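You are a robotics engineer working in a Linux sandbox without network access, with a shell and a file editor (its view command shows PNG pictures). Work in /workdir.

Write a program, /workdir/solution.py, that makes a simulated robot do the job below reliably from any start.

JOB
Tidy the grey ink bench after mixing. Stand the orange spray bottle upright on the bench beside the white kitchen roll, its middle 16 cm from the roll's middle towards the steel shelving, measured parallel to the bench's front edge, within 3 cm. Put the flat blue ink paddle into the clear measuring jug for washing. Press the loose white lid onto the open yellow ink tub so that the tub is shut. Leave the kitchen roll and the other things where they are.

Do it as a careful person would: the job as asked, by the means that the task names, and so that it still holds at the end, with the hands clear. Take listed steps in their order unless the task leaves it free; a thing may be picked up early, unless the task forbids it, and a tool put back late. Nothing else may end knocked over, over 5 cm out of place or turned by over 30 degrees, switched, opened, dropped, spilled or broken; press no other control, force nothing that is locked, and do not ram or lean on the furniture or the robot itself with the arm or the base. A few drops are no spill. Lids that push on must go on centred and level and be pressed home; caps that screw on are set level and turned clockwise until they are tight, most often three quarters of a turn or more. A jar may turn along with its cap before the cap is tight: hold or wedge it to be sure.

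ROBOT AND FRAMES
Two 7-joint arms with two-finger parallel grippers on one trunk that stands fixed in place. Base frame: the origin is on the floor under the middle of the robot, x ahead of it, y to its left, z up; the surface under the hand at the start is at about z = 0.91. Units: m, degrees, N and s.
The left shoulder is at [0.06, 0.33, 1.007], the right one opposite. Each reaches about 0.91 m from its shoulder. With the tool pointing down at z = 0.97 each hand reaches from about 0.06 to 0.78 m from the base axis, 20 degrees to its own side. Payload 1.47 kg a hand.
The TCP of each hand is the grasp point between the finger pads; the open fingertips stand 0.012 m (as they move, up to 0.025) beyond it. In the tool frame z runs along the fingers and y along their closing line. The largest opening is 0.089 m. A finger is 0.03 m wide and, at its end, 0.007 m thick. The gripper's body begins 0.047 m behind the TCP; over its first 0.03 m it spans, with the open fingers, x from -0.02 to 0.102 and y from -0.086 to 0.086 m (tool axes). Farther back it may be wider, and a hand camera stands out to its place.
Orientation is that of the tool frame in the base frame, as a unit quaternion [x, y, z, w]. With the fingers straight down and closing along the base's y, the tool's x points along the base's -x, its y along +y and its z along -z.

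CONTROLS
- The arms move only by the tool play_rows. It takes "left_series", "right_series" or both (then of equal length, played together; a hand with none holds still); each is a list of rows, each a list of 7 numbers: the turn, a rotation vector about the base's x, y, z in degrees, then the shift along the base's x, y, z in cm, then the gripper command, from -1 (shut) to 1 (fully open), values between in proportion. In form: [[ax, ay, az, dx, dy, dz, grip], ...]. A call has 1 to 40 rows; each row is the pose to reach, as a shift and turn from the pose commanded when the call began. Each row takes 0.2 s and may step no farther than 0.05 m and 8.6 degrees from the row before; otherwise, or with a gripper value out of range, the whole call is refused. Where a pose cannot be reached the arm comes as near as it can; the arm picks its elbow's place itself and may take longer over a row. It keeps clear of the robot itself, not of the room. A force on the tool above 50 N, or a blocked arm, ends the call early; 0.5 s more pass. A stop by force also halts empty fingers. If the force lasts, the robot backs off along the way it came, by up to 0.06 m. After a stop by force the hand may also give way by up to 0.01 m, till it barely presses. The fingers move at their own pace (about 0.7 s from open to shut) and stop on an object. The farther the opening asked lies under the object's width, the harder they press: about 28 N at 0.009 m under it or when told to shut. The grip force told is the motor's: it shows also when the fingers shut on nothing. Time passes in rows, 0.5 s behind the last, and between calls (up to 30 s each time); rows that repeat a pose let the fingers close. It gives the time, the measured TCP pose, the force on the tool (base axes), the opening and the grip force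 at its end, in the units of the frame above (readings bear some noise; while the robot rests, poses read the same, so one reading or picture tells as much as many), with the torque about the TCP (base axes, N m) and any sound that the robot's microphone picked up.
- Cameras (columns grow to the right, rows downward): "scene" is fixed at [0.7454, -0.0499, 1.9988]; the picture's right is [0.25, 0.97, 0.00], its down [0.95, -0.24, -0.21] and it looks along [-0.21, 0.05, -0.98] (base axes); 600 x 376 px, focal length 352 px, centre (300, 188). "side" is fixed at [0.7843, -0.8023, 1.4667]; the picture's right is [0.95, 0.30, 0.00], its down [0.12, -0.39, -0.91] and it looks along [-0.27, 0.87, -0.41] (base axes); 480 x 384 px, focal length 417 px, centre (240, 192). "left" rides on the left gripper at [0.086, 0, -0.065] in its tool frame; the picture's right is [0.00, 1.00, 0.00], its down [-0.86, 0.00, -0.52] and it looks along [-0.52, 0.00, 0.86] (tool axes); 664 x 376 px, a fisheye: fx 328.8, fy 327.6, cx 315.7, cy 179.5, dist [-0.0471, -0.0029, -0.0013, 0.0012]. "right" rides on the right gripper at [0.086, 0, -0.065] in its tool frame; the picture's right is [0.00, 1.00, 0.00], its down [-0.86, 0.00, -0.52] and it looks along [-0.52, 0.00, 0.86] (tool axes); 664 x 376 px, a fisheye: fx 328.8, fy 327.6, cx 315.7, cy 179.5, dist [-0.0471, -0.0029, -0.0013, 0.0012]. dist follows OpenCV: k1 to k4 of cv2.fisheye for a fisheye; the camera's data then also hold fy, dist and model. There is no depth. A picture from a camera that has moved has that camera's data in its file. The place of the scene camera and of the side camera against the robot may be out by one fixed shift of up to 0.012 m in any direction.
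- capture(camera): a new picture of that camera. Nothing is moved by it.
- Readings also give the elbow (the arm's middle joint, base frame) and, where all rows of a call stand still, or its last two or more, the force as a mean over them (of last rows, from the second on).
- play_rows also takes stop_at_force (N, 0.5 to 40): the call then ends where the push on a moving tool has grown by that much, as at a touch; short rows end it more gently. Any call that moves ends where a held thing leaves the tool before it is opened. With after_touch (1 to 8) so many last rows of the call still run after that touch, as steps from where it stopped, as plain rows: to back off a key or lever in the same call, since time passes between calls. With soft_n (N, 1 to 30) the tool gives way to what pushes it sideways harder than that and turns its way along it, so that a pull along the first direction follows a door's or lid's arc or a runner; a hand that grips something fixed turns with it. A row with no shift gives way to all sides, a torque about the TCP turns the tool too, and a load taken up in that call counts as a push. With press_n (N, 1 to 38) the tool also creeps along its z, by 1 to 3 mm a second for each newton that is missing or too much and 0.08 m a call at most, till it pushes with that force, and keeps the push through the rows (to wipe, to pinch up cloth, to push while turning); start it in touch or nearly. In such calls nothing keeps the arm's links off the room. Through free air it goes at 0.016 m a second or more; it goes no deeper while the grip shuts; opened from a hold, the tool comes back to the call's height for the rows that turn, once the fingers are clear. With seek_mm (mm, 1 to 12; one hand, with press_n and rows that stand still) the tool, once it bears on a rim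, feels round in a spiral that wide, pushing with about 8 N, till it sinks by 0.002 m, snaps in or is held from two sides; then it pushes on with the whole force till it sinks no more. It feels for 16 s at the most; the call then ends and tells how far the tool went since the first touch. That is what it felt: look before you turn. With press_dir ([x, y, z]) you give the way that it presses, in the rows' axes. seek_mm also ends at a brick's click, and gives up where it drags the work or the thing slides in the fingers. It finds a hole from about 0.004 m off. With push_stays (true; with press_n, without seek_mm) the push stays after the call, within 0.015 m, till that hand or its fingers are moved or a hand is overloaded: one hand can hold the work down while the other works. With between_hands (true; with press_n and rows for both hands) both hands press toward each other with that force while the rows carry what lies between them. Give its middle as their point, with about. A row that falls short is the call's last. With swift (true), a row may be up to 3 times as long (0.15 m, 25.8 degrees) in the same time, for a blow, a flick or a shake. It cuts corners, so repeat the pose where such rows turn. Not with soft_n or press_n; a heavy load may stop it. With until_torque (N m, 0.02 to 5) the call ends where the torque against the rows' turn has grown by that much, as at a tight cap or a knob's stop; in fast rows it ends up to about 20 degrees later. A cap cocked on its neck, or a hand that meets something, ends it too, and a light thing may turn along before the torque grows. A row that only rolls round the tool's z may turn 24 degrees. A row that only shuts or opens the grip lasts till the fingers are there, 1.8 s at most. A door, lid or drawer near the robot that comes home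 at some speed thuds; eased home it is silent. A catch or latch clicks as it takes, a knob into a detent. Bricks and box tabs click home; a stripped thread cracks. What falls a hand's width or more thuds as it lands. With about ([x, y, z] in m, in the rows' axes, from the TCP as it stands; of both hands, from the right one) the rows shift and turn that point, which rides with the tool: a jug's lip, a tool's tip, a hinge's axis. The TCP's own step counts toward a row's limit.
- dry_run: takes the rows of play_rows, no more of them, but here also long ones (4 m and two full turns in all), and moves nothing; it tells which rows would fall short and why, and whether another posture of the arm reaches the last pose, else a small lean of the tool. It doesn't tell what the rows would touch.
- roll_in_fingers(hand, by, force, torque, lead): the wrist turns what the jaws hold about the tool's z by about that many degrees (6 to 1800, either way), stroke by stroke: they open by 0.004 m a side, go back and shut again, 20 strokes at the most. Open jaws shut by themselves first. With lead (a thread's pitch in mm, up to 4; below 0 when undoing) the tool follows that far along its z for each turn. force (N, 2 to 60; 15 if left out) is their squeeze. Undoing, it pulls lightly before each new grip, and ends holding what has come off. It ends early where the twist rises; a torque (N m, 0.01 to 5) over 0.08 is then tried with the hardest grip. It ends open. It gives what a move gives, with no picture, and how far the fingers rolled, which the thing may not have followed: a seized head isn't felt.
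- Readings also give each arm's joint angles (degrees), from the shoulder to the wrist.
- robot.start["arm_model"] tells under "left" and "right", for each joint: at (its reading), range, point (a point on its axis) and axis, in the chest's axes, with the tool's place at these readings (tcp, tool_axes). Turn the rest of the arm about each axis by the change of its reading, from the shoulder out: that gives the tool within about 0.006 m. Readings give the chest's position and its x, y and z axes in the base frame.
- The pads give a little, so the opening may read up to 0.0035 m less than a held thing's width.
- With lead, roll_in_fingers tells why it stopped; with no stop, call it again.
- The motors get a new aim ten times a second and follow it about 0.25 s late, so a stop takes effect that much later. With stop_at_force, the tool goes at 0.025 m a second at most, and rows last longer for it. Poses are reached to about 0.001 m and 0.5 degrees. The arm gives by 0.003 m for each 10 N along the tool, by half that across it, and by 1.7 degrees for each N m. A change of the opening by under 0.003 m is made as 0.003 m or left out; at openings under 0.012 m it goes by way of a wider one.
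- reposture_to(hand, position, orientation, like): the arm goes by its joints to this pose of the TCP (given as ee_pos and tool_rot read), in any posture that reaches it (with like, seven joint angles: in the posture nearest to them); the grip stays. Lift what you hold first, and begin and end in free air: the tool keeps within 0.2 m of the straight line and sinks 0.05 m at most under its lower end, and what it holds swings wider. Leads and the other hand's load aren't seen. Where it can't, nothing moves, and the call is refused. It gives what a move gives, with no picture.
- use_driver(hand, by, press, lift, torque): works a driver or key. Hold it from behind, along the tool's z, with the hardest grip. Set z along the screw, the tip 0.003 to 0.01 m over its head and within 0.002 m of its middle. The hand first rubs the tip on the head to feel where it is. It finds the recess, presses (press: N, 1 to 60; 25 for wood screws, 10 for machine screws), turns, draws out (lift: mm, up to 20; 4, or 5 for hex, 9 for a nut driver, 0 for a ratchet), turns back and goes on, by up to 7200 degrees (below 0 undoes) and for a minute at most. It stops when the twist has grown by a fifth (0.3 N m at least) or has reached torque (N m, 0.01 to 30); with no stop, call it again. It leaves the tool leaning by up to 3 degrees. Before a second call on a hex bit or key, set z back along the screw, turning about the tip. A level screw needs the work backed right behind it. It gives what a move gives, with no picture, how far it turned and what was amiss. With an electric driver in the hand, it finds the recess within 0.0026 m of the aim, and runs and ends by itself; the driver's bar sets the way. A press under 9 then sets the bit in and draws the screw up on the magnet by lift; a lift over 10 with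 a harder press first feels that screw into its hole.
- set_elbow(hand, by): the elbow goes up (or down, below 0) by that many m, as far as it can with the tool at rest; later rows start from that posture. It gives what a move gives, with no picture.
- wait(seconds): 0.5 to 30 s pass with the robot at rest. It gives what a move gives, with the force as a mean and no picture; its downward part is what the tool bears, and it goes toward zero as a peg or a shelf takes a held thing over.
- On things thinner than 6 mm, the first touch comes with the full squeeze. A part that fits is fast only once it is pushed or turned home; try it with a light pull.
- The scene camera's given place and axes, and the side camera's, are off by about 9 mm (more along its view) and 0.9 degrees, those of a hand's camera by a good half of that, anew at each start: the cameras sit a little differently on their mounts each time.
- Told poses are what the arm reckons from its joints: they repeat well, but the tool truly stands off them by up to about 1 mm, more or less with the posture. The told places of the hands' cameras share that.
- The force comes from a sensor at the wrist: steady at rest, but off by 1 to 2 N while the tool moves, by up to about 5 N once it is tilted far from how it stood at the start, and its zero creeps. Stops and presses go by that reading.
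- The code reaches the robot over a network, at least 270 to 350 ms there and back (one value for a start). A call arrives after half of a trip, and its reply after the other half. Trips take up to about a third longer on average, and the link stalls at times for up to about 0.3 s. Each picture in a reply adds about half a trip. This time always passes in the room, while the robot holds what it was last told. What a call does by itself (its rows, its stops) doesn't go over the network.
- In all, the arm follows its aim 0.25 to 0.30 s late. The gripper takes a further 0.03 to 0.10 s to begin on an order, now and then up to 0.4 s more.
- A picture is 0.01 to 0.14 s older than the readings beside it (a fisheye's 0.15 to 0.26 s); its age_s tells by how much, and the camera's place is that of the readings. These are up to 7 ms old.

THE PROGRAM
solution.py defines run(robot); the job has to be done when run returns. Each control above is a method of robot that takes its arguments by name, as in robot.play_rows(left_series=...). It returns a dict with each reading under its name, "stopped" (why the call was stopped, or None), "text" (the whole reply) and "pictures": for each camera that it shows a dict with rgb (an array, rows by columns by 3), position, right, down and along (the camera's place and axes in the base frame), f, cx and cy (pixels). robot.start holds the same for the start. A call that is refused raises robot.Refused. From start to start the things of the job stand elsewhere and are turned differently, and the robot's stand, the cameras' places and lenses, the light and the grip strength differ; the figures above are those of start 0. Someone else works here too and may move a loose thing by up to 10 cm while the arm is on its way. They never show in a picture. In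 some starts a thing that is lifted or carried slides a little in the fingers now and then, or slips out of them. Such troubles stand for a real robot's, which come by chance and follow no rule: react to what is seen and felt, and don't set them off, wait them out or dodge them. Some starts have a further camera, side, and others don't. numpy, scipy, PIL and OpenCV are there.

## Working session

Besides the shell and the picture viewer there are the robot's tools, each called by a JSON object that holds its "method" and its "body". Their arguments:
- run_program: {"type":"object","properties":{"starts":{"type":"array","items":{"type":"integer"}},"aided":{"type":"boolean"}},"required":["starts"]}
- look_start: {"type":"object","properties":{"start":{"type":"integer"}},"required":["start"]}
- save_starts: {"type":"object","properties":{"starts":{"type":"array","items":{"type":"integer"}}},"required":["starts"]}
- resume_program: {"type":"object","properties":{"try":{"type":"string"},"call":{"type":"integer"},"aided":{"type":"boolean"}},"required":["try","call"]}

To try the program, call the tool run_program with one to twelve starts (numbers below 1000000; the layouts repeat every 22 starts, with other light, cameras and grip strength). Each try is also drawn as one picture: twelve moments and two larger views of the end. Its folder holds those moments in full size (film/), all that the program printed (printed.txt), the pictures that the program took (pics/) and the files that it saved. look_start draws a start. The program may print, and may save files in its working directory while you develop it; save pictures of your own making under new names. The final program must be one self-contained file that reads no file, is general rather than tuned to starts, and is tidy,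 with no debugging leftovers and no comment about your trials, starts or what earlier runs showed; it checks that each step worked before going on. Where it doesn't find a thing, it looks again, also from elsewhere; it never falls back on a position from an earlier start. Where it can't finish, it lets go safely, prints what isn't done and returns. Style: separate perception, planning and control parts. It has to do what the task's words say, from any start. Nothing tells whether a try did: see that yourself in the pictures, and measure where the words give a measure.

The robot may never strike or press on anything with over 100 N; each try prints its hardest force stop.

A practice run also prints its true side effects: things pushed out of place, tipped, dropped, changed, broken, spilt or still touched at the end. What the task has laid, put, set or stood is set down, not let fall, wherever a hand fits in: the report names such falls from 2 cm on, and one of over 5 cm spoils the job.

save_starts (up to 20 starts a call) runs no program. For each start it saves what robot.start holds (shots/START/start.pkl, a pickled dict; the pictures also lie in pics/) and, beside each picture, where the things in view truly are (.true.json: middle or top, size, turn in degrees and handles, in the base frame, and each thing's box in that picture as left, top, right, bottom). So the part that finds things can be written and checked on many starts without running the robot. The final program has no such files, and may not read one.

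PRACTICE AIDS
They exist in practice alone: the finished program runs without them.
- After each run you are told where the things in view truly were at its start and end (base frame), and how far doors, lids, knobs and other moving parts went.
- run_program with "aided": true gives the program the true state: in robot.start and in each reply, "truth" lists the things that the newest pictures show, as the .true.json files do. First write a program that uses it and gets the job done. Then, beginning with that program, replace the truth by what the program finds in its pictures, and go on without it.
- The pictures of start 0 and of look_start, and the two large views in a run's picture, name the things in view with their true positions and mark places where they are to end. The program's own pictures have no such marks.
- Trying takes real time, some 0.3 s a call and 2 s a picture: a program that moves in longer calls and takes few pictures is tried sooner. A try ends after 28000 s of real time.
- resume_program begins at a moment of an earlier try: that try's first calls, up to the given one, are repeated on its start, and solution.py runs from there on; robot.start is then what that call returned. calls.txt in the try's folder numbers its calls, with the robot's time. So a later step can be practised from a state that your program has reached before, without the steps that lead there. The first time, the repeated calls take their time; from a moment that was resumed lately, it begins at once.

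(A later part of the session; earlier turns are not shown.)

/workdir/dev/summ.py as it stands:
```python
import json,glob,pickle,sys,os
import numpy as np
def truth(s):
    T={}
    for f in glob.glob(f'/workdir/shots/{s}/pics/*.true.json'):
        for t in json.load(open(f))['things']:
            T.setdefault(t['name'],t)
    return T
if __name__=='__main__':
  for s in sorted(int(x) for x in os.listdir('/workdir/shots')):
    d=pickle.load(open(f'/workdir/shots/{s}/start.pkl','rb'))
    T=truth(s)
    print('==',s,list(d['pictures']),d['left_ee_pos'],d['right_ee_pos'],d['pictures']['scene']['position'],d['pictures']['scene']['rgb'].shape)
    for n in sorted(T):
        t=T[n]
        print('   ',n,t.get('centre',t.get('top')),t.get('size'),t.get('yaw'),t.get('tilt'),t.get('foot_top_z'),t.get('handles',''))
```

```bash
cd /workdir && cat src/p2c_lid.py src/p3a_state.py dev/e9.py dev/data.py dev/plan.py dev/plan2.py dev/summ2.py dev/mont.py
```

```text
# ----- The lid is wider than a gripper opens, so both hands clamp it between them -----

CLAMP_OPENING = 0.045     # half open, the two fingers of a hand cradle the lid's edge
CLAMP_RADIUS = 0.0748     # from the lid's middle to a TCP when its fingers touch
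CLAMP_PLAY = 0.011        # how much farther out the hands come and go
CLAMP_HEIGHT = fingertip_reach(CLAMP_OPENING) + 0.0012
CARRY_HEIGHT = TUB_HEIGHT + 0.02


def clamp_pose(hand, lids, radius=CLAMP_RADIUS):
    """A hand's pose at the edge of lids whose x axes point to the left hand."""
    outward = SIDE[hand] * X
    return lids @ pose(radius * outward + CLAMP_HEIGHT * Z, axes_from(-Z, outward))


def finger_poses(places):
    """Tool poses that point straight down with shut fingertips on a place, variously turned."""
    return pose(places + fingertip_reach(0) * Z,
                about(Z, np.arange(0, 360, 30) * DEG) @ axes_from(-Z, X))


class Clamp(NamedTuple):
    """Where the lid is taken up and where the tub stands, both turned as the hands are."""
    lid: np.ndarray
    tub: np.ndarray


class Lidding:
    """Plans how the lid gets onto the tub, if need be after being slid to a freer place."""

    def __init__(self, planner):
        self.planner, self.scene = planner, planner.scene

    def legs(self, hand, clamp):
        """One hand's way down to the lid, up, across to the tub, and down and away."""
        wide = CLAMP_RADIUS + CLAMP_PLAY
        beside, leaving = clamp_pose(hand, clamp.lid, wide), clamp_pose(hand, clamp.tub, wide)
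        raised = [shifted(end, CARRY_HEIGHT * Z) for end in clamp]
        stages = [
            (line(shifted(beside, 0.09 * Z), beside, 3), ()),
            (clamp_pose(hand, line(clamp.lid, raised[0], 3)), ()),
            (clamp_pose(hand, line(*raised, 6)), ("tub",)),
            (line(shifted(leaving, 0.09 * Z), shifted(leaving, 0.19 * Z), 4), ("tub",))]
        return [Leg(paths, CLAMP_OPENING, ("lid", *skip), low=True, alone=True)
                for paths, skip in stages]

    def costs(self, clamps, starts=None):
        """Costs of alternative clamps, for the arms in these postures or in their usual ones."""
        total, bodies = 0, []
        for hand in HANDS:
            legs = self.legs(hand, clamps)
            joints = starts[hand] if starts else self.planner.postures(hand, legs[0].paths[:, 0])
            whole = legs[0]._replace(paths=np.concatenate([leg.paths for leg in legs], 1))
            bodies.append(self.planner.body(
                hand, self.planner.arms[hand].follow(joints, whole.paths)[0], whole))
            for leg in legs:
                joints, cost = self.planner.rate(hand, joints, leg)
                total = total + cost / 4
        (left, sizes), (right, _) = bodies
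        links = slice(-len(LINK_BALLS), None)
        apart = np.minimum(*((norm(arm[:, :, links, None] - other[:, :, None]) - sizes[links, None]
                              - sizes).min((1, 2, 3)) for arm, other in ((left, right), (right, left))))
        carried = line(*(shifted(end, CARRY_HEIGHT * Z) for end in clamps), 8)
        total += crowding(apart, 0.012) + crowding(room_for("lid", carried, self.scene, ("tub",)).min(1), 0.005)
        return np.where(total < BLOCKED / 4, total, BLOCKED)

    def free_headings(self, places, height, radius):
        """For places on the bench, all ways of turning the clamp that leave the hands free."""
        poses = pose(places[:, None], about(Z, np.arange(-15, 196, 15) * DEG))
        flat = shifted(poses.reshape(-1, 4, 4), height * Z)
        free = [self.planner.plausible(hand, clamp_pose(hand, flat, radius), CLAMP_OPENING, ("lid",))
                for hand in HANDS]
        return poses.reshape(-1, 4, 4)[free[0] & free[1]]

    def slides(self):
        """Places to which the lid can be slid in a straight line."""
        here = place_of(self.scene.things["lid"])
        places = here + np.vstack([circle(12) * length for length in (0.03, 0.06, 0.1, 0.14)])
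        room = room_for("lid", line(pose(here), pose(places), 8), self.scene).min(1)
        least = min(0.01, room_for("lid", pose(here), self.scene))
        return places[(room >= least) & (self.scene.inset(places) > LID_RADIUS + 0.02)]

    def clamp(self):
        """The best clamp; its lid may lie elsewhere than the lid does now."""
        here = place_of(self.scene.things["lid"])
        wide = CLAMP_RADIUS + CLAMP_PLAY
        tubs = self.free_headings(place_of(self.scene.things["tub"])[None], TUB_HEIGHT, wide)
        best, least = None, BLOCKED
        for places, toll in ((here[None], 0.0), (self.slides(), 4.0)):
            lids = self.free_headings(places, 0.0, wide)
            first, last = np.nonzero(lids[:, :3, 0] @ tubs[:, :3, 0].T > np.cos(80 * DEG))
            tried = self.planner.random.permutation(len(first))[:400]
            if len(tried) and least > toll + 3:
                clamps = Clamp(lids[first[tried]], tubs[last[tried]])
                turned = 1 - (clamps.lid[:, :3, 0] * clamps.tub[:, :3, 0]).sum(1)
                costs = self.costs(clamps) + toll + 12 * norm(place_of(clamps.lid) - here) + 2 * turned
                if costs.min() < least:
                    best, least = Clamp(*(end[costs.argmin()] for end in clamps)), costs.min()
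        if best is None:
            raise Setback("the hands cannot get round the lid")
        return best

    def way_to_clamp(self, hand, clamp):
        legs = self.legs(hand, clamp)
        above = shifted(clamp_pose(hand, clamp.lid, CLAMP_RADIUS + CLAMP_PLAY), 0.09 * Z)
        return self.planner.route(hand, above, then=legs, tries=320)[0]

    def best_finger(self, start, end):
        """The hand, and its tool poses, for pushing down on the lid from start to end."""
        choices = []
        for hand in HANDS:
            tools = finger_poses(start)
            joints = self.planner.postures(hand, tools)
            leg = self.finger_leg(tools, end - start)._replace(alone=True)
            choices.append((hand, options(tools).best(4, self.planner.rate(hand, joints, leg)[1])))
        hand, tools = min(choices, key=lambda choice: choice[1].costs.min(initial=BLOCKED))
        if not len(tools.poses):
            raise Setback("no hand can push down on the lid")
        return hand, tools.poses

    def finger_leg(self, tools, slide):
        ends = shifted(tools, slide)
        stages = (shifted(tools, 0.05 * Z), tools, ends, shifted(ends, 0.05 * Z))
        paths = np.concatenate([line(*stage, 3) for stage in zip(stages, stages[1:])], 1)
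        skip = ("lid", "tub") if tools[0, 2, 3] > BENCH + TUB_HEIGHT else ("lid",)
        return Leg(paths, 0.0, skip, low=True)

    def way_to_finger(self, hand, tools, slide):
        return self.planner.route(hand, shifted(tools, 0.05 * Z), then=[self.finger_leg(tools, slide)])[0]


# =============================================================================
# Control: the robot's readings and its motions
# =============================================================================

class Driver:
    """Plays tool paths on the robot and keeps its latest readings."""

    def __init__(self, robot):
        self.robot, self.reply = robot, robot.start
        self.arms = {hand: Arm(hand, robot.start) for hand in HANDS}
        self.asked = {hand: OPEN for hand in HANDS}

    def pose(self, hand):
        axes = Rotation.from_quat(self.reply[f"{hand}_tool_rot"]).as_matrix()
        return pose(self.reply[f"{hand}_ee_pos"], axes)

    def joints(self, hand):
        return np.array(self.reply[f"{hand}_joint angles"]) * DEG

    def opening(self, hand):
        return self.reply[f"{hand}_gripper_width"]

    def force(self, hand):
        return np.array(self.reply.get(f"{hand}_mean force", self.reply[f"{hand}_force"]))

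    def balls(self, hand):
        centres, radii = self.arms[hand].balls(self.joints(hand)[None], self.opening(hand))
        return centres[0], radii

    def rows(self, hand, path):
        now = self.pose(hand)
        turns = rotation_vector(axes_of(path) @ axes_of(now).T) / DEG
        shifts = (place_of(path) - place_of(now)) * 100
        grips = np.full(len(path), 2 * self.asked[hand] / OPEN - 1)
        return np.c_[turns, shifts, grips].tolist()

    def subdivided(self, paths, pace):
        """The hands' paths with poses put in between, so that no row is too long."""
        starts = {hand: np.concatenate([self.pose(hand)[None], path[:-1]])
                  for hand, path in paths.items()}
        counts = 1
        for hand, path in paths.items():
            moves = inverse(starts[hand]) @ path
            size = np.maximum(norm(place_of(moves)) / 0.04,
                              norm(rotation_vector(axes_of(moves))) / (7.5 * DEG))
            counts = np.maximum(counts, np.ceil(size / pace).astype(int))
        return {hand: np.concatenate([line(*piece) for piece in zip(starts[hand], path, counts)])
                for hand, path in paths.items()}

    def play(self, paths, pace=1.0, **options):
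        """Move the hands along their paths; tells whether they got to the end."""
        paths = self.subdivided({hand: path.reshape(-1, 4, 4) for hand, path in paths.items()},
                                pace)
        length = len(next(iter(paths.values())))
        for part in np.array_split(np.arange(length), -(-length // 40)):
            series = {f"{hand}_series": self.rows(hand, path[part]) for hand, path in paths.items()}
            self.reply = self.robot.play_rows(**series, **options)
            if self.reply["stopped"] or any("out of reach" in key for key in self.reply):
                return False
        return True

    def move(self, hand, path, pace=1.0):
        if not self.play({hand: path}, pace):
            raise Setback(f"the {hand} hand was held up: {self.reply['stopped'] or 'out of reach'}")

import pickle,time
def run(robot):
    d=Driver(robot); sc=Scene(); pl=Planner(d,sc); log=[]; T={}
    def note(tr):
        for t in tr: T[t['name']+str(t.get('centre',[0])[0] if t['name']=='mixing cup' else '')]=t
    note(robot.start['truth'])
    def snap(c,tag):
        if c not in robot.start['pictures']: return
        r=robot.capture(camera=c); note(r['truth']); log.append((tag,c,r['pictures'][c],{k:v for k,v in d.reply.items() if k not in('pictures','truth','arm_model')}))
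    def go(h,P):
        t=time.time(); path,_=pl.route(h,P); t=time.time()-t
        q,_=d.arms[h].follow(d.joints(h),path[None]); d.move(h,path)
        print(h,'%.1f'%t,np.round(d.joints(h)/DEG).astype(int),'dq %.0f'%np.abs((d.joints(h)-q[0,-1])/DEG).max(),d.reply['time_s'])
    for h in HANDS: go(h,ready_pose(h))
    for c in('left','right','scene','side'): snap(c,'home')
    go('left',reaching([0.58,0.36,1.31],35*DEG,15*DEG)); go('right',reaching([0.58,-0.10,1.31],48*DEG,20*DEG))
    for c in('left','right'): snap(c,'s2')
    go('right',reaching([0.58,-0.32,1.31],35*DEG,-10*DEG)); go('left',reaching([0.58,0.10,1.31],48*DEG,-20*DEG))
    for c in('left','right'): snap(c,'s3')
    go('left',reaching([0.36,0.40,1.31],30*DEG,-10*DEG)); go('right',reaching([0.36,0.0,1.26],25*DEG,45*DEG))
    for c in('left','right','side'): snap(c,'s4')
    pickle.dump(dict(start=robot.start,log=log,truth=T),open('survey.pkl','wb'))
import sys,pickle,glob,time,os
import numpy as np
np.set_printoptions(precision=4,suppress=True,linewidth=190)
def load_src(parts=None):
    g={}
    fs=sorted(glob.glob('/workdir/src/p*.py'))
    src=''.join(open(f).read() for f in fs)
    open('/tmp/sol_all.py','w').write(src)
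    sys.path.insert(0,'/tmp'); import sol_all; return sol_all
S=load_src()
globals().update({k:v for k,v in vars(S).items() if not k.startswith('__')})
class R: pass
NAMES={'small spray bottle':'bottle','blue ink paddle':'paddle','measuring jug':'jug','yellow ink tub':'tub','yellow ink tub lid':'lid','kitchen roll':'roll','scrubbing brush':'brush','ink bench worktop':'bench'}
def truths(T):
    T=T.values() if isinstance(T,dict) else T
    o={NAMES[t['name']]:t for t in T if t['name'] in NAMES}
    if 'jug' in o:
        j=o['jug']; a=j['yaw']*DEG; j['axis']=np.array(j['centre'])-0.015*np.array([np.cos(a),np.sin(a),0])
    return o
def allballs(d):
    b=[d.balls(h) for h in HANDS]; return np.vstack([x[0] for x in b]),np.r_[b[0][1],b[1][1]]
def survey(folder,cal=True):
    D=pickle.load(open(folder+'/survey.pkl','rb')); r=R(); r.start=D['start']; d=Driver(r)
    mf=folder+'/mounts.pkl'; M=pickle.load(open(mf,'rb')) if cal and os.path.exists(mf) else {}
    V=[]
    for c,p in r.start['pictures'].items(): V.append(View(c,p,allballs(d),M.get(c,np.eye(4)))); V[-1].tag='start'
    for t,c,p,st in D['log']:
        d.reply=st; V.append(View(c,p,allballs(d),M.get(c,np.eye(4)))); V[-1].tag=t
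    return V,truths(D['truth'])
FOLD=sorted(glob.glob('/workdir/runs/011_*'))+[f'/workdir/runs/010_start{i}' for i in (0,1,3,4,9)]
def sheet(ims,cols,name='/workdir/dev/a.png',size=None):
    if size: ims=[cv2.resize(i,size,interpolation=cv2.INTER_AREA) for i in ims]
    ims=[np.dstack([i]*3) if i.ndim==2 else i for i in ims]
    h=max(i.shape[0] for i in ims); w=max(i.shape[1] for i in ims)
    W=np.zeros((h*(-(-len(ims)//cols)),w*cols,3),np.uint8)
    for k,i in enumerate(ims): W[h*(k//cols):h*(k//cols)+i.shape[0],w*(k%cols):w*(k%cols)+i.shape[1]]=np.clip(i,0,255)
    cv2.imwrite(name,W[...,::-1])
from data import *
def setup(f):
    D=pickle.load(open(f+'/survey.pkl','rb')); r=R(); r.start=D['start']; d=Driver(r); sc=Scene(); sc.__dict__=pickle.load(open(f+'/scene.pkl','rb'))
    d.reply=dict(D['log'][0][3]); pl=Planner(d,sc)
    for h in HANDS: fake(d,h,line(d.pose(h),aside_pose(h),8))
    return d,sc,pl
def fake(d,h,path):
    q=d.arms[h].follow(d.joints(h),path[None])[0][0,-1]
    d.reply[h+'_joint angles']=q/DEG; d.reply[h+'_ee_pos']=place_of(path[-1]); d.reply[h+'_tool_rot']=Rotation.from_matrix(axes_of(path[-1])).as_quat()
def gdesc(g): return 'x%.3f z%.3f tilt%.0f cam%+d'%(g[0,3],g[2,3],np.arcsin(g[0,2])/DEG,np.sign(g[0,0]))
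def pdesc(p): return '(%.2f %.2f %.2f) yaw%.0f el%.0f'%(*place_of(p),np.arctan2(p[1,0],p[0,0])/DEG,np.arcsin(np.clip(p[2,0],-1,1))/DEG)
if __name__=='__main__':
  for f in FOLD[:11]:
    d,sc,pl=setup(f); tr=Transfers(pl)
    for name in('bottle','paddle'):
        for k in range(3):
            t=time.time(); D=tr.destinations(name); C=tr.picks(name,D)
            if not C: print(f[-3:],name,'NO PICK',len(D.poses)); break
            h,G=C[0]
            try:
                path,g=tr.way_to_pick(h,name,G); fake(d,h,path); T=sc.things[name]@g
                fake(d,h,line(d.pose(h),T)); room=pl.room_now(h,Leg(None,APPROACH_OPENING[name],(name,),low=True)); fake(d,h,line(T,shifted(T,LIFT*Z)))
                path,P=tr.way_to_place(h,name,g,D); fake(d,h,path); fake(d,h,line(d.pose(h),P@g)); room2=pl.room_now(h,Leg(None,APPROACH_OPENING[name],(name,),low=True)); q=d.joints(h)
                fake(d,h,line(d.pose(h),backed(P@g,BACK_OFF))); sc.things[name]=P
                fake(d,h,pl.route(h,aside_pose(h))[0])
            except Setback as e: print(f[-3:],name,e); break
            print(f[-3:],name,h,'c%.1f'%G.costs[0],gdesc(g),'room %.0f'%(room*1e3),'->',pdesc(P),'room %.0f'%(room2*1e3),np.round(q/DEG).astype(int),'t%.1f'%(time.time()-t))
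            if abs(P[2,0])>0.5: break
    pickle.dump(sc.__dict__,open(f+'/scene2.pkl','wb'))
from plan import *
for f in FOLD[:11]:
    d,sc,pl=setup(f); sc.__dict__=pickle.load(open(f+'/scene2.pkl','rb')); L=Lidding(pl); t=time.time()
    try:
        c=L.clamp(); sl=place_of(c.lid-sc.things['lid'])
        print(f[-3:],pdesc(c.lid),pdesc(c.tub),'slide',sl[:2],'cost %.1f'%L.costs(Clamp(c.lid[None],c.tub[None]))[0],end=' ')
        if norm(sl)>0.001:
            p=place_of(sc.things['lid'])+LID_HEIGHT*Z; h,tools=L.best_finger(p,p+sl); print(h,end=' '); sc.things['lid']=c.lid
        for h in HANDS: fake(d,h,L.way_to_clamp(h,c))
        print('real %.1f'%L.costs(Clamp(c.lid[None],c.tub[None]),{h:d.joints(h) for h in HANDS})[0],[np.round(d.joints(h)/DEG).astype(int).tolist() for h in HANDS],'t%.1f'%(time.time()-t))
    except Setback as e: print(f[-3:],e)
import sys; sys.path.insert(0,'/workdir/dev')
from summ import *
for s in sorted(int(x) for x in os.listdir('/workdir/shots')):
    d=pickle.load(open(f'/workdir/shots/{s}/start.pkl','rb'))
    T=truth(s)
    def f(n,yaw=True):
        if n not in T: return '      --      '
        t=T[n]; c=t.get('centre',t.get('top'))
        return f"{c[0]:.3f},{c[1]:+.3f}"+(f",{t['yaw']:+4.0f}" if yaw else '')+(f"/t{t['tilt']}" if t.get('tilt') not in (0,None,95) else '')
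    print(f'{s:2d}',len(d['pictures']),'B',f('ink bench worktop',0),'bot',f('small spray bottle'),'pad',f('blue ink paddle'),'lid',f('yellow ink tub lid',0),'tub',f('yellow ink tub',0),'jug',f('measuring jug'),'roll',f('kitchen roll',0),'br',f('scrubbing brush'))
import sys
from PIL import Image
def mont(files,out,cols=3,scale=1):
    ims=[Image.open(f).convert('RGB') for f in files]
    ims=[i.resize((int(i.width*scale),int(i.height*scale)),Image.LANCZOS) for i in ims]
    w=max(i.width for i in ims); h=max(i.height for i in ims)
    W=Image.new('RGB',(w*min(cols,len(ims)),h*((len(ims)+cols-1)//cols)))
    for k,i in enumerate(ims): W.paste(i,(w*(k%cols),h*(k//cols)))
    W.save(out)
if __name__=='__main__':
    mont(sys.argv[4:],sys.argv[1],int(sys.argv[2]),float(sys.argv[3]))
```

View /workdir/start0/pics/000_side.png

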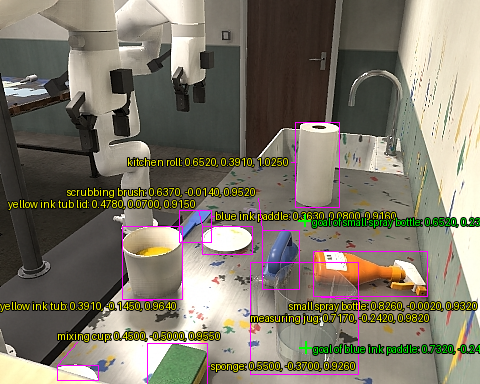

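```bash
cd /workdir && python dev/summ2.py 2>&1 | head -24; cat dev/base0.py dev/e5.py dev/e6.py dev/e7.py; ls runs
```

```text
 0 4 B 0.638,+0.050 bot 0.826,-0.002,+105 pad 0.363,+0.080, +90 lid 0.478,+0.070 tub 0.391,-0.145 jug 0.717,-0.242,+179 roll 0.652,+0.391 br 0.637,-0.014, +89
 1 4 B 0.688,+0.050 bot 0.867,+0.133, +91 pad 0.435,+0.203, +90 lid 0.550,+0.193 tub 0.500,-0.159 jug 0.885,-0.122,-101 roll       --       br       --      
 2 4 B 0.588,+0.100 bot 0.767,+0.215, +91 pad 0.335,+0.285, +90 lid 0.450,+0.275 tub 0.365,-0.076 jug 0.544,-0.081, -50 roll       --       br       --      
 3 4 B 0.638,+0.050 bot 0.817,+0.127, +91 pad 0.385,+0.197, +90 lid 0.500,+0.187 tub 0.531,+0.041 jug 0.622,-0.200,+168 roll       --       br       --      
 4 4 B 0.538,+0.050 bot 0.726,+0.045, +56/t57 pad 0.285,+0.131, +90 lid 0.400,+0.121 tub 0.413,-0.124 jug 0.730,-0.032,-156 roll 0.528,+0.404 br 0.554,+0.037, +92
 5 4 B 0.588,+0.100 bot 0.767,+0.163, +91 pad 0.340,+0.253, +95 lid 0.450,+0.223 tub 0.389,-0.090 jug 0.631,-0.103, -70 roll       --       br       --      
 6 4 B 0.588,+0.050 bot 0.767,+0.121, +91 pad 0.335,+0.191, +90 lid 0.450,+0.181 tub 0.371,-0.089 jug 0.569,-0.103, +97 roll       --       br       --      
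 7 4 B 0.588,+0.000 bot 0.767,+0.024, +91 pad 0.335,+0.094, +90 lid 0.450,+0.084 tub 0.405,-0.223 jug 0.821,-0.274,+136 roll       --       br       --      
 8 4 B 0.588,+0.050 bot 0.767,+0.135, +91 pad 0.334,+0.265, +83 lid 0.450,+0.195 tub 0.356,-0.020 jug 0.818,-0.021, -34 roll       --       br       --      
 9 4 B 0.688,+0.050 bot 0.867,+0.077, +91 pad 0.520,+0.365, -81 lid 0.550,+0.137 tub 0.482,-0.140 jug 0.709,-0.194, -42 roll       --       br       --      
10 4 B 0.638,+0.050 bot 0.816,-0.053, +81 pad 0.373,+0.245, -77 lid 0.500,+0.020 tub 0.470,-0.110 jug 0.820,-0.182, +60 roll       --       br       --      
11 4 B 0.638,+0.000 bot 0.817,+0.072, +91 pad 0.363,+0.202, +83 lid 0.500,+0.132 tub 0.438,-0.070 jug 0.839,-0.224,-122 roll       --       br       --      
12 4 B 0.638,+0.100 bot 0.817,+0.143, +91 pad 0.385,+0.213, +90 lid 0.500,+0.203 tub 0.375,-0.038 jug 0.570,-0.122,  -3 roll       --       br       --      
13 4 B 0.638,+0.050 bot 0.817,+0.093, +91 pad 0.477,+0.346,-179 lid 0.500,+0.153 tub 0.514,-0.105 jug 0.762,-0.132, +88 roll       --       br       --      
14 4 B 0.588,+0.050 bot 0.790,+0.165,+159 pad 0.386,+0.438, +96 lid 0.450,+0.194 tub 0.336,-0.056 jug 0.837,+0.051,+105 roll 0.574,+0.436 br 0.609,+0.111, +89
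15 4 B 0.638,+0.100 bot 0.817,+0.171, +91 pad 0.385,+0.241, +90 lid 0.500,+0.231 tub 0.506,+0.080 jug 0.478,-0.157,+105 roll       --       br       --      
16 4 B 0.688,+0.100 bot 0.867,+0.110, +91 pad 0.514,+0.382, +63 lid       --       tub 0.525,-0.152 jug 0.849,-0.153, +70 roll       --       br       --      
17 4 B 0.588,+0.050 bot 0.767,+0.132, +91 pad 0.335,+0.202, +90 lid 0.450,+0.192 tub 0.327,-0.138 jug 0.767,-0.203, -81 roll       --       br 0.609,+0.108, +89
18 4 B 0.688,+0.050 bot 0.867,+0.107, +91 pad 0.409,+0.306, -81 lid 0.550,+0.167 tub 0.483,-0.065 jug 0.827,-0.134, -82 roll       --       br       --      
19 4 B 0.638,+0.000 bot 0.823,+0.282, -70 pad 0.472,+0.397, +58 lid 0.416,+0.197 tub 0.389,-0.007 jug 0.810,+0.016, -96 roll       --       br 0.565,+0.093,+128
20 4 B 0.638,+0.050 bot 0.817,+0.106, +91 pad 0.385,+0.176, +90 lid       --       tub 0.499,-0.086 jug 0.830,-0.087,-151 roll       --       br       --      
21 4 B 0.588,+0.100 bot 0.767,+0.210, +91 pad 0.314,+0.295, +89 lid 0.450,+0.270 tub 0.470,+0.115 jug 0.460,-0.113,  -8 roll       --       br 0.609,+0.186, +89
22 4 B 0.638,+0.050 bot 0.826,-0.002,+105 pad 0.363,+0.080, +90 lid 0.478,+0.070 tub 0.391,-0.145 jug 0.717,-0.242,+179 roll 0.652,+0.391 br 0.637,-0.014, +89
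23 4 B 0.688,+0.050 bot 0.867,+0.133, +91 pad 0.435,+0.203, +90 lid       --       tub 0.500,-0.159 jug 0.885,-0.122,-101 roll       --       br       --      
import numpy as np, pickle
from scipy.spatial.transform import Rotation as Rot
def unit(v):
    v=np.asarray(v,float); return v/np.linalg.norm(v)
def frame(z,xh):
    z=unit(z); x=np.asarray(xh,float); x=unit(x-z*(x@z)); return np.c_[x,np.cross(z,x),z]
CAMP=np.array([0.086,0,-0.065]); CAMA=unit([-0.52,0,0.856])
def look_pose(eye,target,up):
    """tool pose for camera at eye looking at target, picture-up towards `up` (tool x side)"""
    a=unit(np.subtract(target,eye)); u=np.asarray(up,float); u=unit(u-a*(u@a))
    Cw=np.c_[u,np.cross(a,u),a]
    ut=np.array([CAMA[2],0,-CAMA[0]])
    Ct=np.c_[ut,np.cross(CAMA,ut),CAMA]
    R=Cw@Ct.T
    return np.asarray(eye)-R@CAMP,R
class Bot:
    def __init__(s,robot):
        s.r=robot; s.last=robot.start; s.grip={'left':1,'right':1}; s.log=[]
    def pose(s,h):
        return np.array(s.last[h+'_ee_pos']),Rot.from_quat(s.last[h+'_tool_rot']).as_matrix()
    def rows(s,h,p,R,grip=None,step=0.04,ang=7,n=None):
        p0,R0=s.pose(h); rv=Rot.from_matrix(R@R0.T).as_rotvec(degrees=True); d=np.asarray(p)-p0
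        if grip is not None: s.grip[h]=grip
        n=n or int(max(1,np.ceil(np.linalg.norm(d)/step),np.ceil(np.linalg.norm(rv)/ang)))
        return [list(map(float,np.r_[rv*k/n,d*100*k/n,s.grip[h]])) for k in range(1,n+1)]
    def move(s,h,p,R,grip=None,step=0.04,ang=7,**kw):
        s.last=s.r.play_rows(**{h+'_series':s.rows(h,p,R,grip,step,ang)},**kw)
        p1,R1=s.pose(h)
        0 and print("move",h,np.round(p,3),'err',np.round((p1-p)*1000,1),np.round(Rot.from_matrix(R@R1.T).magnitude()*57.3,1),s.last['stopped'],s.last[h+'_joint angles'],list(s.last.get('pictures',{})))
        return s.last
    def repost(s,h,p,R,like=None):
        kw={} if like is None else {'like':list(map(float,like))}
        try:
            s.last=s.r.reposture_to(hand=h,position=list(map(float,p)),orientation=list(map(float,Rot.from_matrix(R).as_quat())),**kw)
        except s.r.Refused as e:
            print('refused',e); return None
        p1,R1=s.pose(h)
        print('repost',h,np.round(p,3),'err',np.round((p1-p)*1000,1),s.last['stopped'],s.last[h+'_joint angles'],s.last['time_s'])
        return s.last
    def snap(s,cam,tag=''):
        r=s.r.capture(camera=cam)
        s.log.append((tag,cam,r['pictures'][cam],{k:v for k,v in s.last.items() if k not in('pictures',)}))
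        return r
    def save(s,name='log.pkl'):
        pickle.dump(s.log,open(name,'wb'))
def both(b,PL,RL,PR,RR,step=0.04,n=None,**kw):
    n=n or max(len(b.rows('left',PL,RL,step=step)),len(b.rows('right',PR,RR,step=step)))
    r=b.last=b.r.play_rows(left_series=b.rows('left',PL,RL,n=n),right_series=b.rows('right',PR,RR,n=n),**kw)
    show(r); return r
def show(r):
    print('  t',r['time_s'],'L',r['left_ee_pos'],r['left_force'],'R',r['right_ee_pos'],r['right_force'],r['stopped'],{k:v for k,v in r.items() if not k.startswith(('left_','right_','chest','left j','right j')) and k not in('text','truth','pictures','stopped','time_s')})
def tr(b,name,cam='side'):
    r=b.snap(cam)
    for t in r['truth']:
        if t['name']==name: print('   TRUE',name,t['centre'],t['yaw'],t['tilt'],t['foot_top_z']); return t
def run(robot):
    np.set_printoptions(precision=4,suppress=True,linewidth=170)
    b=Bot(robot); d=robot.start
    T={t['name']:np.array(t.get('centre',[0,0,0])) for t in d['truth']}
    D=frame([0,0,-1],[1,0,0])
    b.repost('left',[0.40,0.30,1.25],D,like=[4,-11,0,75,0,116,5])
    b.repost('right',[0.40,-0.30,1.25],D,like=[4,-11,0,75,0,116,5])
    L=T['yellow ink tub lid'].copy(); U=T['yellow ink tub'].copy()
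    a=np.radians(100); u=np.array([np.cos(a),np.sin(a),0])
    RL=frame([0,0,-1],u); RR=frame([0,0,-1],-u)
    b.grip={'left':0,'right':0}
    def at(c,z,r,**kw):
        c=np.r_[c[:2],z]; return both(b,c+r*u,RL,c-r*u,RR,**kw)
    at(L,1.10,0.09); b.snap('left'); b.snap('right')
    at(L,0.95,0.086); at(L,0.9352,0.086,step=0.004)
    b.snap('left'); b.snap('right')
    def carry(dp,n,**kw):
        pl,_=b.pose('left'); pr,_=b.pose('right')
        rows=[[0,0,0,*map(float,np.array(dp)*100*k/n),0] for k in range(1,n+1)]
        r=b.last=robot.play_rows(left_series=rows,right_series=rows,between_hands=True,press_n=6,about=list(map(float,(pl-pr)/2+[0,0,-0.02])),**kw)
        show(r); print('   gap',np.linalg.norm(b.pose('left')[0]-b.pose('right')[0])); return r
    r=carry([0,0,0],8); print(r['text'])
    tr(b,'yellow ink tub lid'); b.snap('left')
    carry([0,0,0.125],10); tr(b,'yellow ink tub lid'); b.snap('left')
    c=(b.pose('left')[0]+b.pose('right')[0])/2
    carry([U[0]-c[0],U[1]-c[1],0],14); tr(b,'yellow ink tub lid'); b.snap('left'); b.snap('right')
    b.last=robot.wait(seconds=1); show(b.last)
    b.save()
def run(robot):
    np.set_printoptions(precision=4,suppress=True,linewidth=170)
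    b=Bot(robot); d=robot.start
    b.grip={'left':0,'right':0}
    def carry(dp,n,F,smooth=True,**kw):
        pl,_=b.pose('left'); pr,_=b.pose('right')
        s=np.arange(1,n+1)/n
        if smooth: s=s*s*(3-2*s)
        rows=[[0,0,0,*map(float,np.array(dp)*100*k),0] for k in s]
        if F: kw.update(between_hands=True,press_n=F,about=list(map(float,(pl-pr)/2+[0,0,-0.02])))
        r=b.last=robot.play_rows(left_series=rows,right_series=rows,**kw)
        print('carry',dp,n,F);show(r); print('   gap',np.linalg.norm(b.pose('left')[0]-b.pose('right')[0])); return r
    carry([0,0,0],8,14); tr(b,'yellow ink tub lid')
    carry([0,0,0.015],5,14); tr(b,'yellow ink tub lid')
    for n,F in ((20,14),(10,14),(20,0),(10,0),(5,0),(5,14)):
        carry([0,0.08,0],n,F); carry([0,-0.08,0],n,F)
        tr(b,'yellow ink tub lid')
    b.save()
def run(robot):
    np.set_printoptions(precision=4,suppress=True,linewidth=170)
    b=Bot(robot); d=robot.start
    b.grip={'left':0,'right':0}
    def carry(dp,n,F=0,smooth=True,**kw):
        pl,_=b.pose('left'); pr,_=b.pose('right')
        s=np.arange(1,n+1)/n
        if smooth: s=s*s*(3-2*s)
        rows=[[0,0,0,*map(float,np.array(dp)*100*k),0] for k in s]
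        if F: kw.update(between_hands=True,press_n=F,about=list(map(float,(pl-pr)/2+[0,0,-0.02])))
        r=b.last=robot.play_rows(left_series=rows,right_series=rows,**kw)
        print('carry',np.array(dp),n,F);show(r); return r
    mid=lambda:(b.pose('left')[0]+b.pose('right')[0])/2
    carry([0,0,0],8,12)
    carry([0,0,0.125],8)
    U=np.array([0.391,-0.145])
    carry(np.r_[U-mid()[:2],0],12); tr(b,'yellow ink tub lid'); tr(b,'yellow ink tub')
    carry([0,0,1.047-mid()[2]],4)
    for off in ([0.006,0],[0.004,0],[0.002,0],[0,0]):
        carry(np.r_[U+off-mid()[:2],0],3)
        carry([0,0,-0.02],20,smooth=False,stop_at_force=2.5); print('MID',off,mid())
        tr(b,'yellow ink tub lid'); 
        if off[0]: carry([0,0,1.047-mid()[2]],4)
    b.snap('left');b.snap('right')
    a=np.radians(100); u=np.array([np.cos(a),np.sin(a),0])
    (pl,RL),(pr,RR)=b.pose('left'),b.pose('right')
    both(b,pl+0.012*u,RL,pr-0.012*u,RR,n=5); tr(b,'yellow ink tub lid')
    both(b,pl+0.1*u+[0,0,0.1],RL,pr-0.012*u+[0,0,0.03],RR,n=5)
    b.move('right',np.r_[U,1.07],RR,grip=-1); b.snap('left')
    b.move('right',np.r_[U,1.0],RR,step=0.003,stop_at_force=3); show(b.last)
    for F in (5,10,15,20,25,30):
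        b.last=robot.play_rows(right_series=[[0,0,0,0,0,0,-1]]*6,press_n=F); print(F);show(b.last)
    tr(b,'yellow ink tub lid')
    b.move('right',np.r_[U,1.15],RR);tr(b,'yellow ink tub lid')
    b.save()
003_start0
004_start0
005_start0
006_start0
007_start0
008_start0
009_start0
010_start0
010_start1
010_start10
010_start2
010_start3
010_start4
010_start5
010_start6
010_start7
010_start8
010_start9
011_start110
011_start111
011_start112
011_start113
011_start114
011_start115
011_start116
011_start117
011_start118
011_start119
011_start120
```

```bash
cd /workdir && for r in 008 009; do echo == $r; cut -c1-210 runs/${r}_start0/printed.txt | head -42; done
```

```text
== 008
carry [0, 0, 0] 8 14
  t 22.6 L [0.4681, 0.143, 0.9355] [-3.5, 13.9, 3.4] R [0.494, -0.004, 0.9353] [2.0, -14.1, 2.6] None {}
   gap 0.1492643627929989
   TRUE yellow ink tub lid [0.481, 0.069, 0.915] 90.0 0 [0.91, 0.92]
carry [0, 0, 0.015] 5 14
  t 25.0 L [0.4671, 0.1432, 0.9482] [-2.4, 13.1, 0.0] R [0.4932, -0.0038, 0.9481] [2.3, -13.2, -0.1] None {}
   gap 0.14929909577756992
   TRUE yellow ink tub lid [0.48, 0.07, 0.928] 91.0 0 [0.923, 0.933]
carry [0, 0.08, 0] 20 14
  t 30.5 L [0.4675, 0.2225, 0.9493] [-1.7, 14.2, 0.2] R [0.4944, 0.0759, 0.9474] [1.7, -14.4, -0.2] None {}
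   gap 0.14905965248852557
carry [0, -0.08, 0] 20 14
  t 35.4 L [0.4673, 0.143, 0.9483] [-2.0, 13.8, -0.3] R [0.4935, -0.0038, 0.9477] [1.8, -13.4, -0.1] None {}
   gap 0.14912089055528066
   TRUE yellow ink tub lid [0.48, 0.07, 0.928] 90.0 0 [0.923, 0.933]
carry [0, 0.08, 0] 10 14
  t 39.0 L [0.4671, 0.2226, 0.9484] [-1.7, 12.4, 0.3] R [0.4934, 0.076, 0.9472] [1.5, -13.0, -0.4] None {}
   gap 0.1489452584005278
carry [0, -0.08, 0] 10 14
  t 42.0 L [0.4671, 0.1433, 0.9485] [-1.7, 10.1, 0.0] R [0.4931, -0.0037, 0.9487] [1.5, -10.0, -0.1] None {}
   gap 0.14928174704229583
   TRUE yellow ink tub lid [0.479, 0.07, 0.928] 90.0 0 [0.923, 0.934]
carry [0, 0.08, 0] 20 0
  t 47.4 L [0.4665, 0.2231, 0.9492] [-1.2, 10.2, 0.0] R [0.493, 0.0762, 0.9478] [1.2, -10.1, -0.1] None {}
   gap 0.14927766075337592
carry [0, -0.08, 0] 20 0
  t 52.3 L [0.4663, 0.1431, 0.9484] [-1.5, 10.3, 0.2] R [0.4928, -0.0038, 0.9483] [1.4, -9.8, -0.1] None {}
   gap 0.1492711291576506
   TRUE yellow ink tub lid [0.479, 0.07, 0.928] 90.0 0 [0.923, 0.933]
carry [0, 0.08, 0] 10 0
  t 55.8 L [0.4668, 0.2227, 0.9494] [-1.7, 9.8, 0.0] R [0.493, 0.0756, 0.948] [1.7, -9.7, 0.0] None {}
   gap 0.14942158478613457
carry [0, -0.08, 0] 10 0
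  t 58.7 L [0.4666, 0.1433, 0.9486] [-1.2, 10.1, -0.1] R [0.493, -0.0038, 0.9482] [1.5, -9.8, 0.0] None {}
   gap 0.14945076112218364
   TRUE yellow ink tub lid [0.48, 0.07, 0.928] 90.0 0 [0.923, 0.934]
carry [0, 0.08, 0] 5 0
  t 61.1 L [0.4669, 0.2228, 0.9493] [-1.2, 9.9, -0.1] R [0.4935, 0.0759, 0.9479] [1.1, -10.0, 0.0] None {}
   gap 0.1492954453424484
carry [0, -0.08, 0] 5 0
  t 63.1 L [0.467, 0.1431, 0.9489] [-1.7, 9.6, 0.0] R [0.4931, -0.0037, 0.9485] [2.0, -9.4, 0.0] None {}
   gap 0.14910268273911104
== 009
carry [0 0 0] 8 12
  t 22.6 L [0.4675, 0.143, 0.9355] [-2.8, 11.9, 3.8] R [0.4933, -0.0041, 0.9353] [2.0, -12.6, 2.2] None {}
carry [0.    0.    0.125] 8 0
  t 25.1 L [0.4671, 0.1426, 1.0588] [-2.6, 10.1, 0.0] R [0.4931, -0.0045, 1.0585] [2.9, -10.5, -0.2] None {}
carry [-0.0891 -0.214   0.    ] 12 0
  t 28.4 L [0.3778, -0.0705, 1.0571] [-4.5, 14.7, -0.4] R [0.4031, -0.2175, 1.0605] [4.6, -14.7, 0.2] None {}
   TRUE yellow ink tub lid [0.39, -0.144, 1.038] 90.0 2 [1.031, 1.045]
   TRUE yellow ink tub [0.391, -0.145, 0.964] -159.0 0 [0.91, 1.017]
carry [ 0.      0.     -0.0118] 4 0
  t 31.1 L [0.3782, -0.0709, 1.0456] [-4.4, 14.5, -0.3] R [0.4032, -0.2178, 1.0477] [4.3, -14.4, 0.4] None {}
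carry [ 0.0063 -0.0006  0.    ] 3 0
  t 32.6 L [0.3842, -0.0714, 1.0452] [-4.9, 15.1, -0.6] R [0.4091, -0.2183, 1.0484] [4.8, -15.1, 0.2] None {}
carry [ 0.    0.   -0.02] 20 0
  t 34.6 L [0.384, -0.0711, 1.0424] [-0.5, 1.4, 0.7] R [0.4091, -0.2187, 1.0442] [0.5, -1.5, 0.0] stopped in row 6 (left hand): the force on the tool changed by as much as was asked; the commanded pose now lies
MID [0.006, 0] [ 0.3966 -0.1449  1.0433]
   TRUE yellow ink tub lid [0.396, -0.145, 1.023] 90.0 1 [1.017, 1.029]
carry [0.     0.     0.0037] 4 0
  t 36.8 L [0.3839, -0.0708, 1.046] [-0.2, 0.4, 0.2] R [0.4092, -0.2188, 1.0482] [0.2, -0.3, -0.2] None {}
carry [-0.0015 -0.0002  0.    ] 3 0
  t 38.3 L [0.3823, -0.0715, 1.0455] [-0.8, 1.5, -0.1] R [0.4075, -0.219, 1.048] [0.7, -1.4, -0.2] None {}
carry [ 0.    0.   -0.02] 20 0
  t 40.7 L [0.3824, -0.0711, 1.0405] [-0.1, -0.1, 0.1] R [0.4079, -0.2189, 1.0423] [0.2, 0.0, -0.2] stopped in row 8 (left hand): the force on the tool changed by as much as was asked; the commanded pose now li
MID [0.004, 0] [ 0.3952 -0.145   1.0414]
   TRUE yellow ink tub lid [0.395, -0.145, 1.02] 90.0 4 [1.011, 1.03]
carry [0.     0.     0.0056] 4 0
  t 43.1 L [0.3826, -0.0714, 1.0468] [-0.2, 0.1, 0.5] R [0.4078, -0.219, 1.0477] [-0.1, 0.2, -0.2] None {}
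carry [-0.0022  0.0002  0.    ] 3 0
  t 44.5 L [0.3801, -0.0716, 1.046] [0.2, 0.8, 0.2] R [0.4058, -0.2187, 1.049] [0.0, -0.2, 0.5] None {}
carry [ 0.    0.   -0.02] 20 0
  t 46.0 L [0.3802, -0.0717, 1.046] [-0.1, -0.2, 0.1] R [0.4054, -0.2185, 1.0489] [-0.2, 0.1, 0.3] stopped in row 3 (right hand): the force on the tool changed by as much as was asked; the commanded pose now li
MID [0.002, 0] [ 0.3928 -0.1451  1.0474]
   TRUE yellow ink tub lid [0.393, -0.145, 1.021] 91.0 4 [1.01, 1.032]
carry [ 0.      0.     -0.0005] 4 0
  t 48.2 L [0.3803, -0.0717, 1.046] [0.1, -0.2, -0.2] R [0.4055, -0.2185, 1.0491] [-0.1, 0.2, 0.2] None {}
carry [-0.0019  0.0001  0.    ] 3 0
  t 49.7 L [0.3787, -0.0709, 1.0461] [0.0, 0.0, 0.2] R [0.4036, -0.2179, 1.0478] [0.1, 0.2, 0.0] None {}
carry [ 0.    0.   -0.02] 20 0
  t 52.0 L [0.3785, -0.0714, 1.0403] [0.3, 0.0, 0.4] R [0.4035, -0.2187, 1.044] [-0.2, -0.3, 0.8] stopped in row 7 (right hand): the force on the tool changed by as much as was asked; the commanded pose now lie
MID [0, 0] [ 0.391  -0.1451  1.0421]
   TRUE yellow ink tub lid [0.392, -0.147, 1.029] 91.0 13 [1.008, 1.051]
  t 55.3 L [0.3767, -0.0595, 1.0404] [0.0, -0.2, 0.0] R [0.4053, -0.23, 1.0436] [-0.1, 0.2, -0.1] None {}
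   TRUE yellow ink tub lid [0.392, -0.146, 1.02] 92.0 3 [1.01, 1.029]
```

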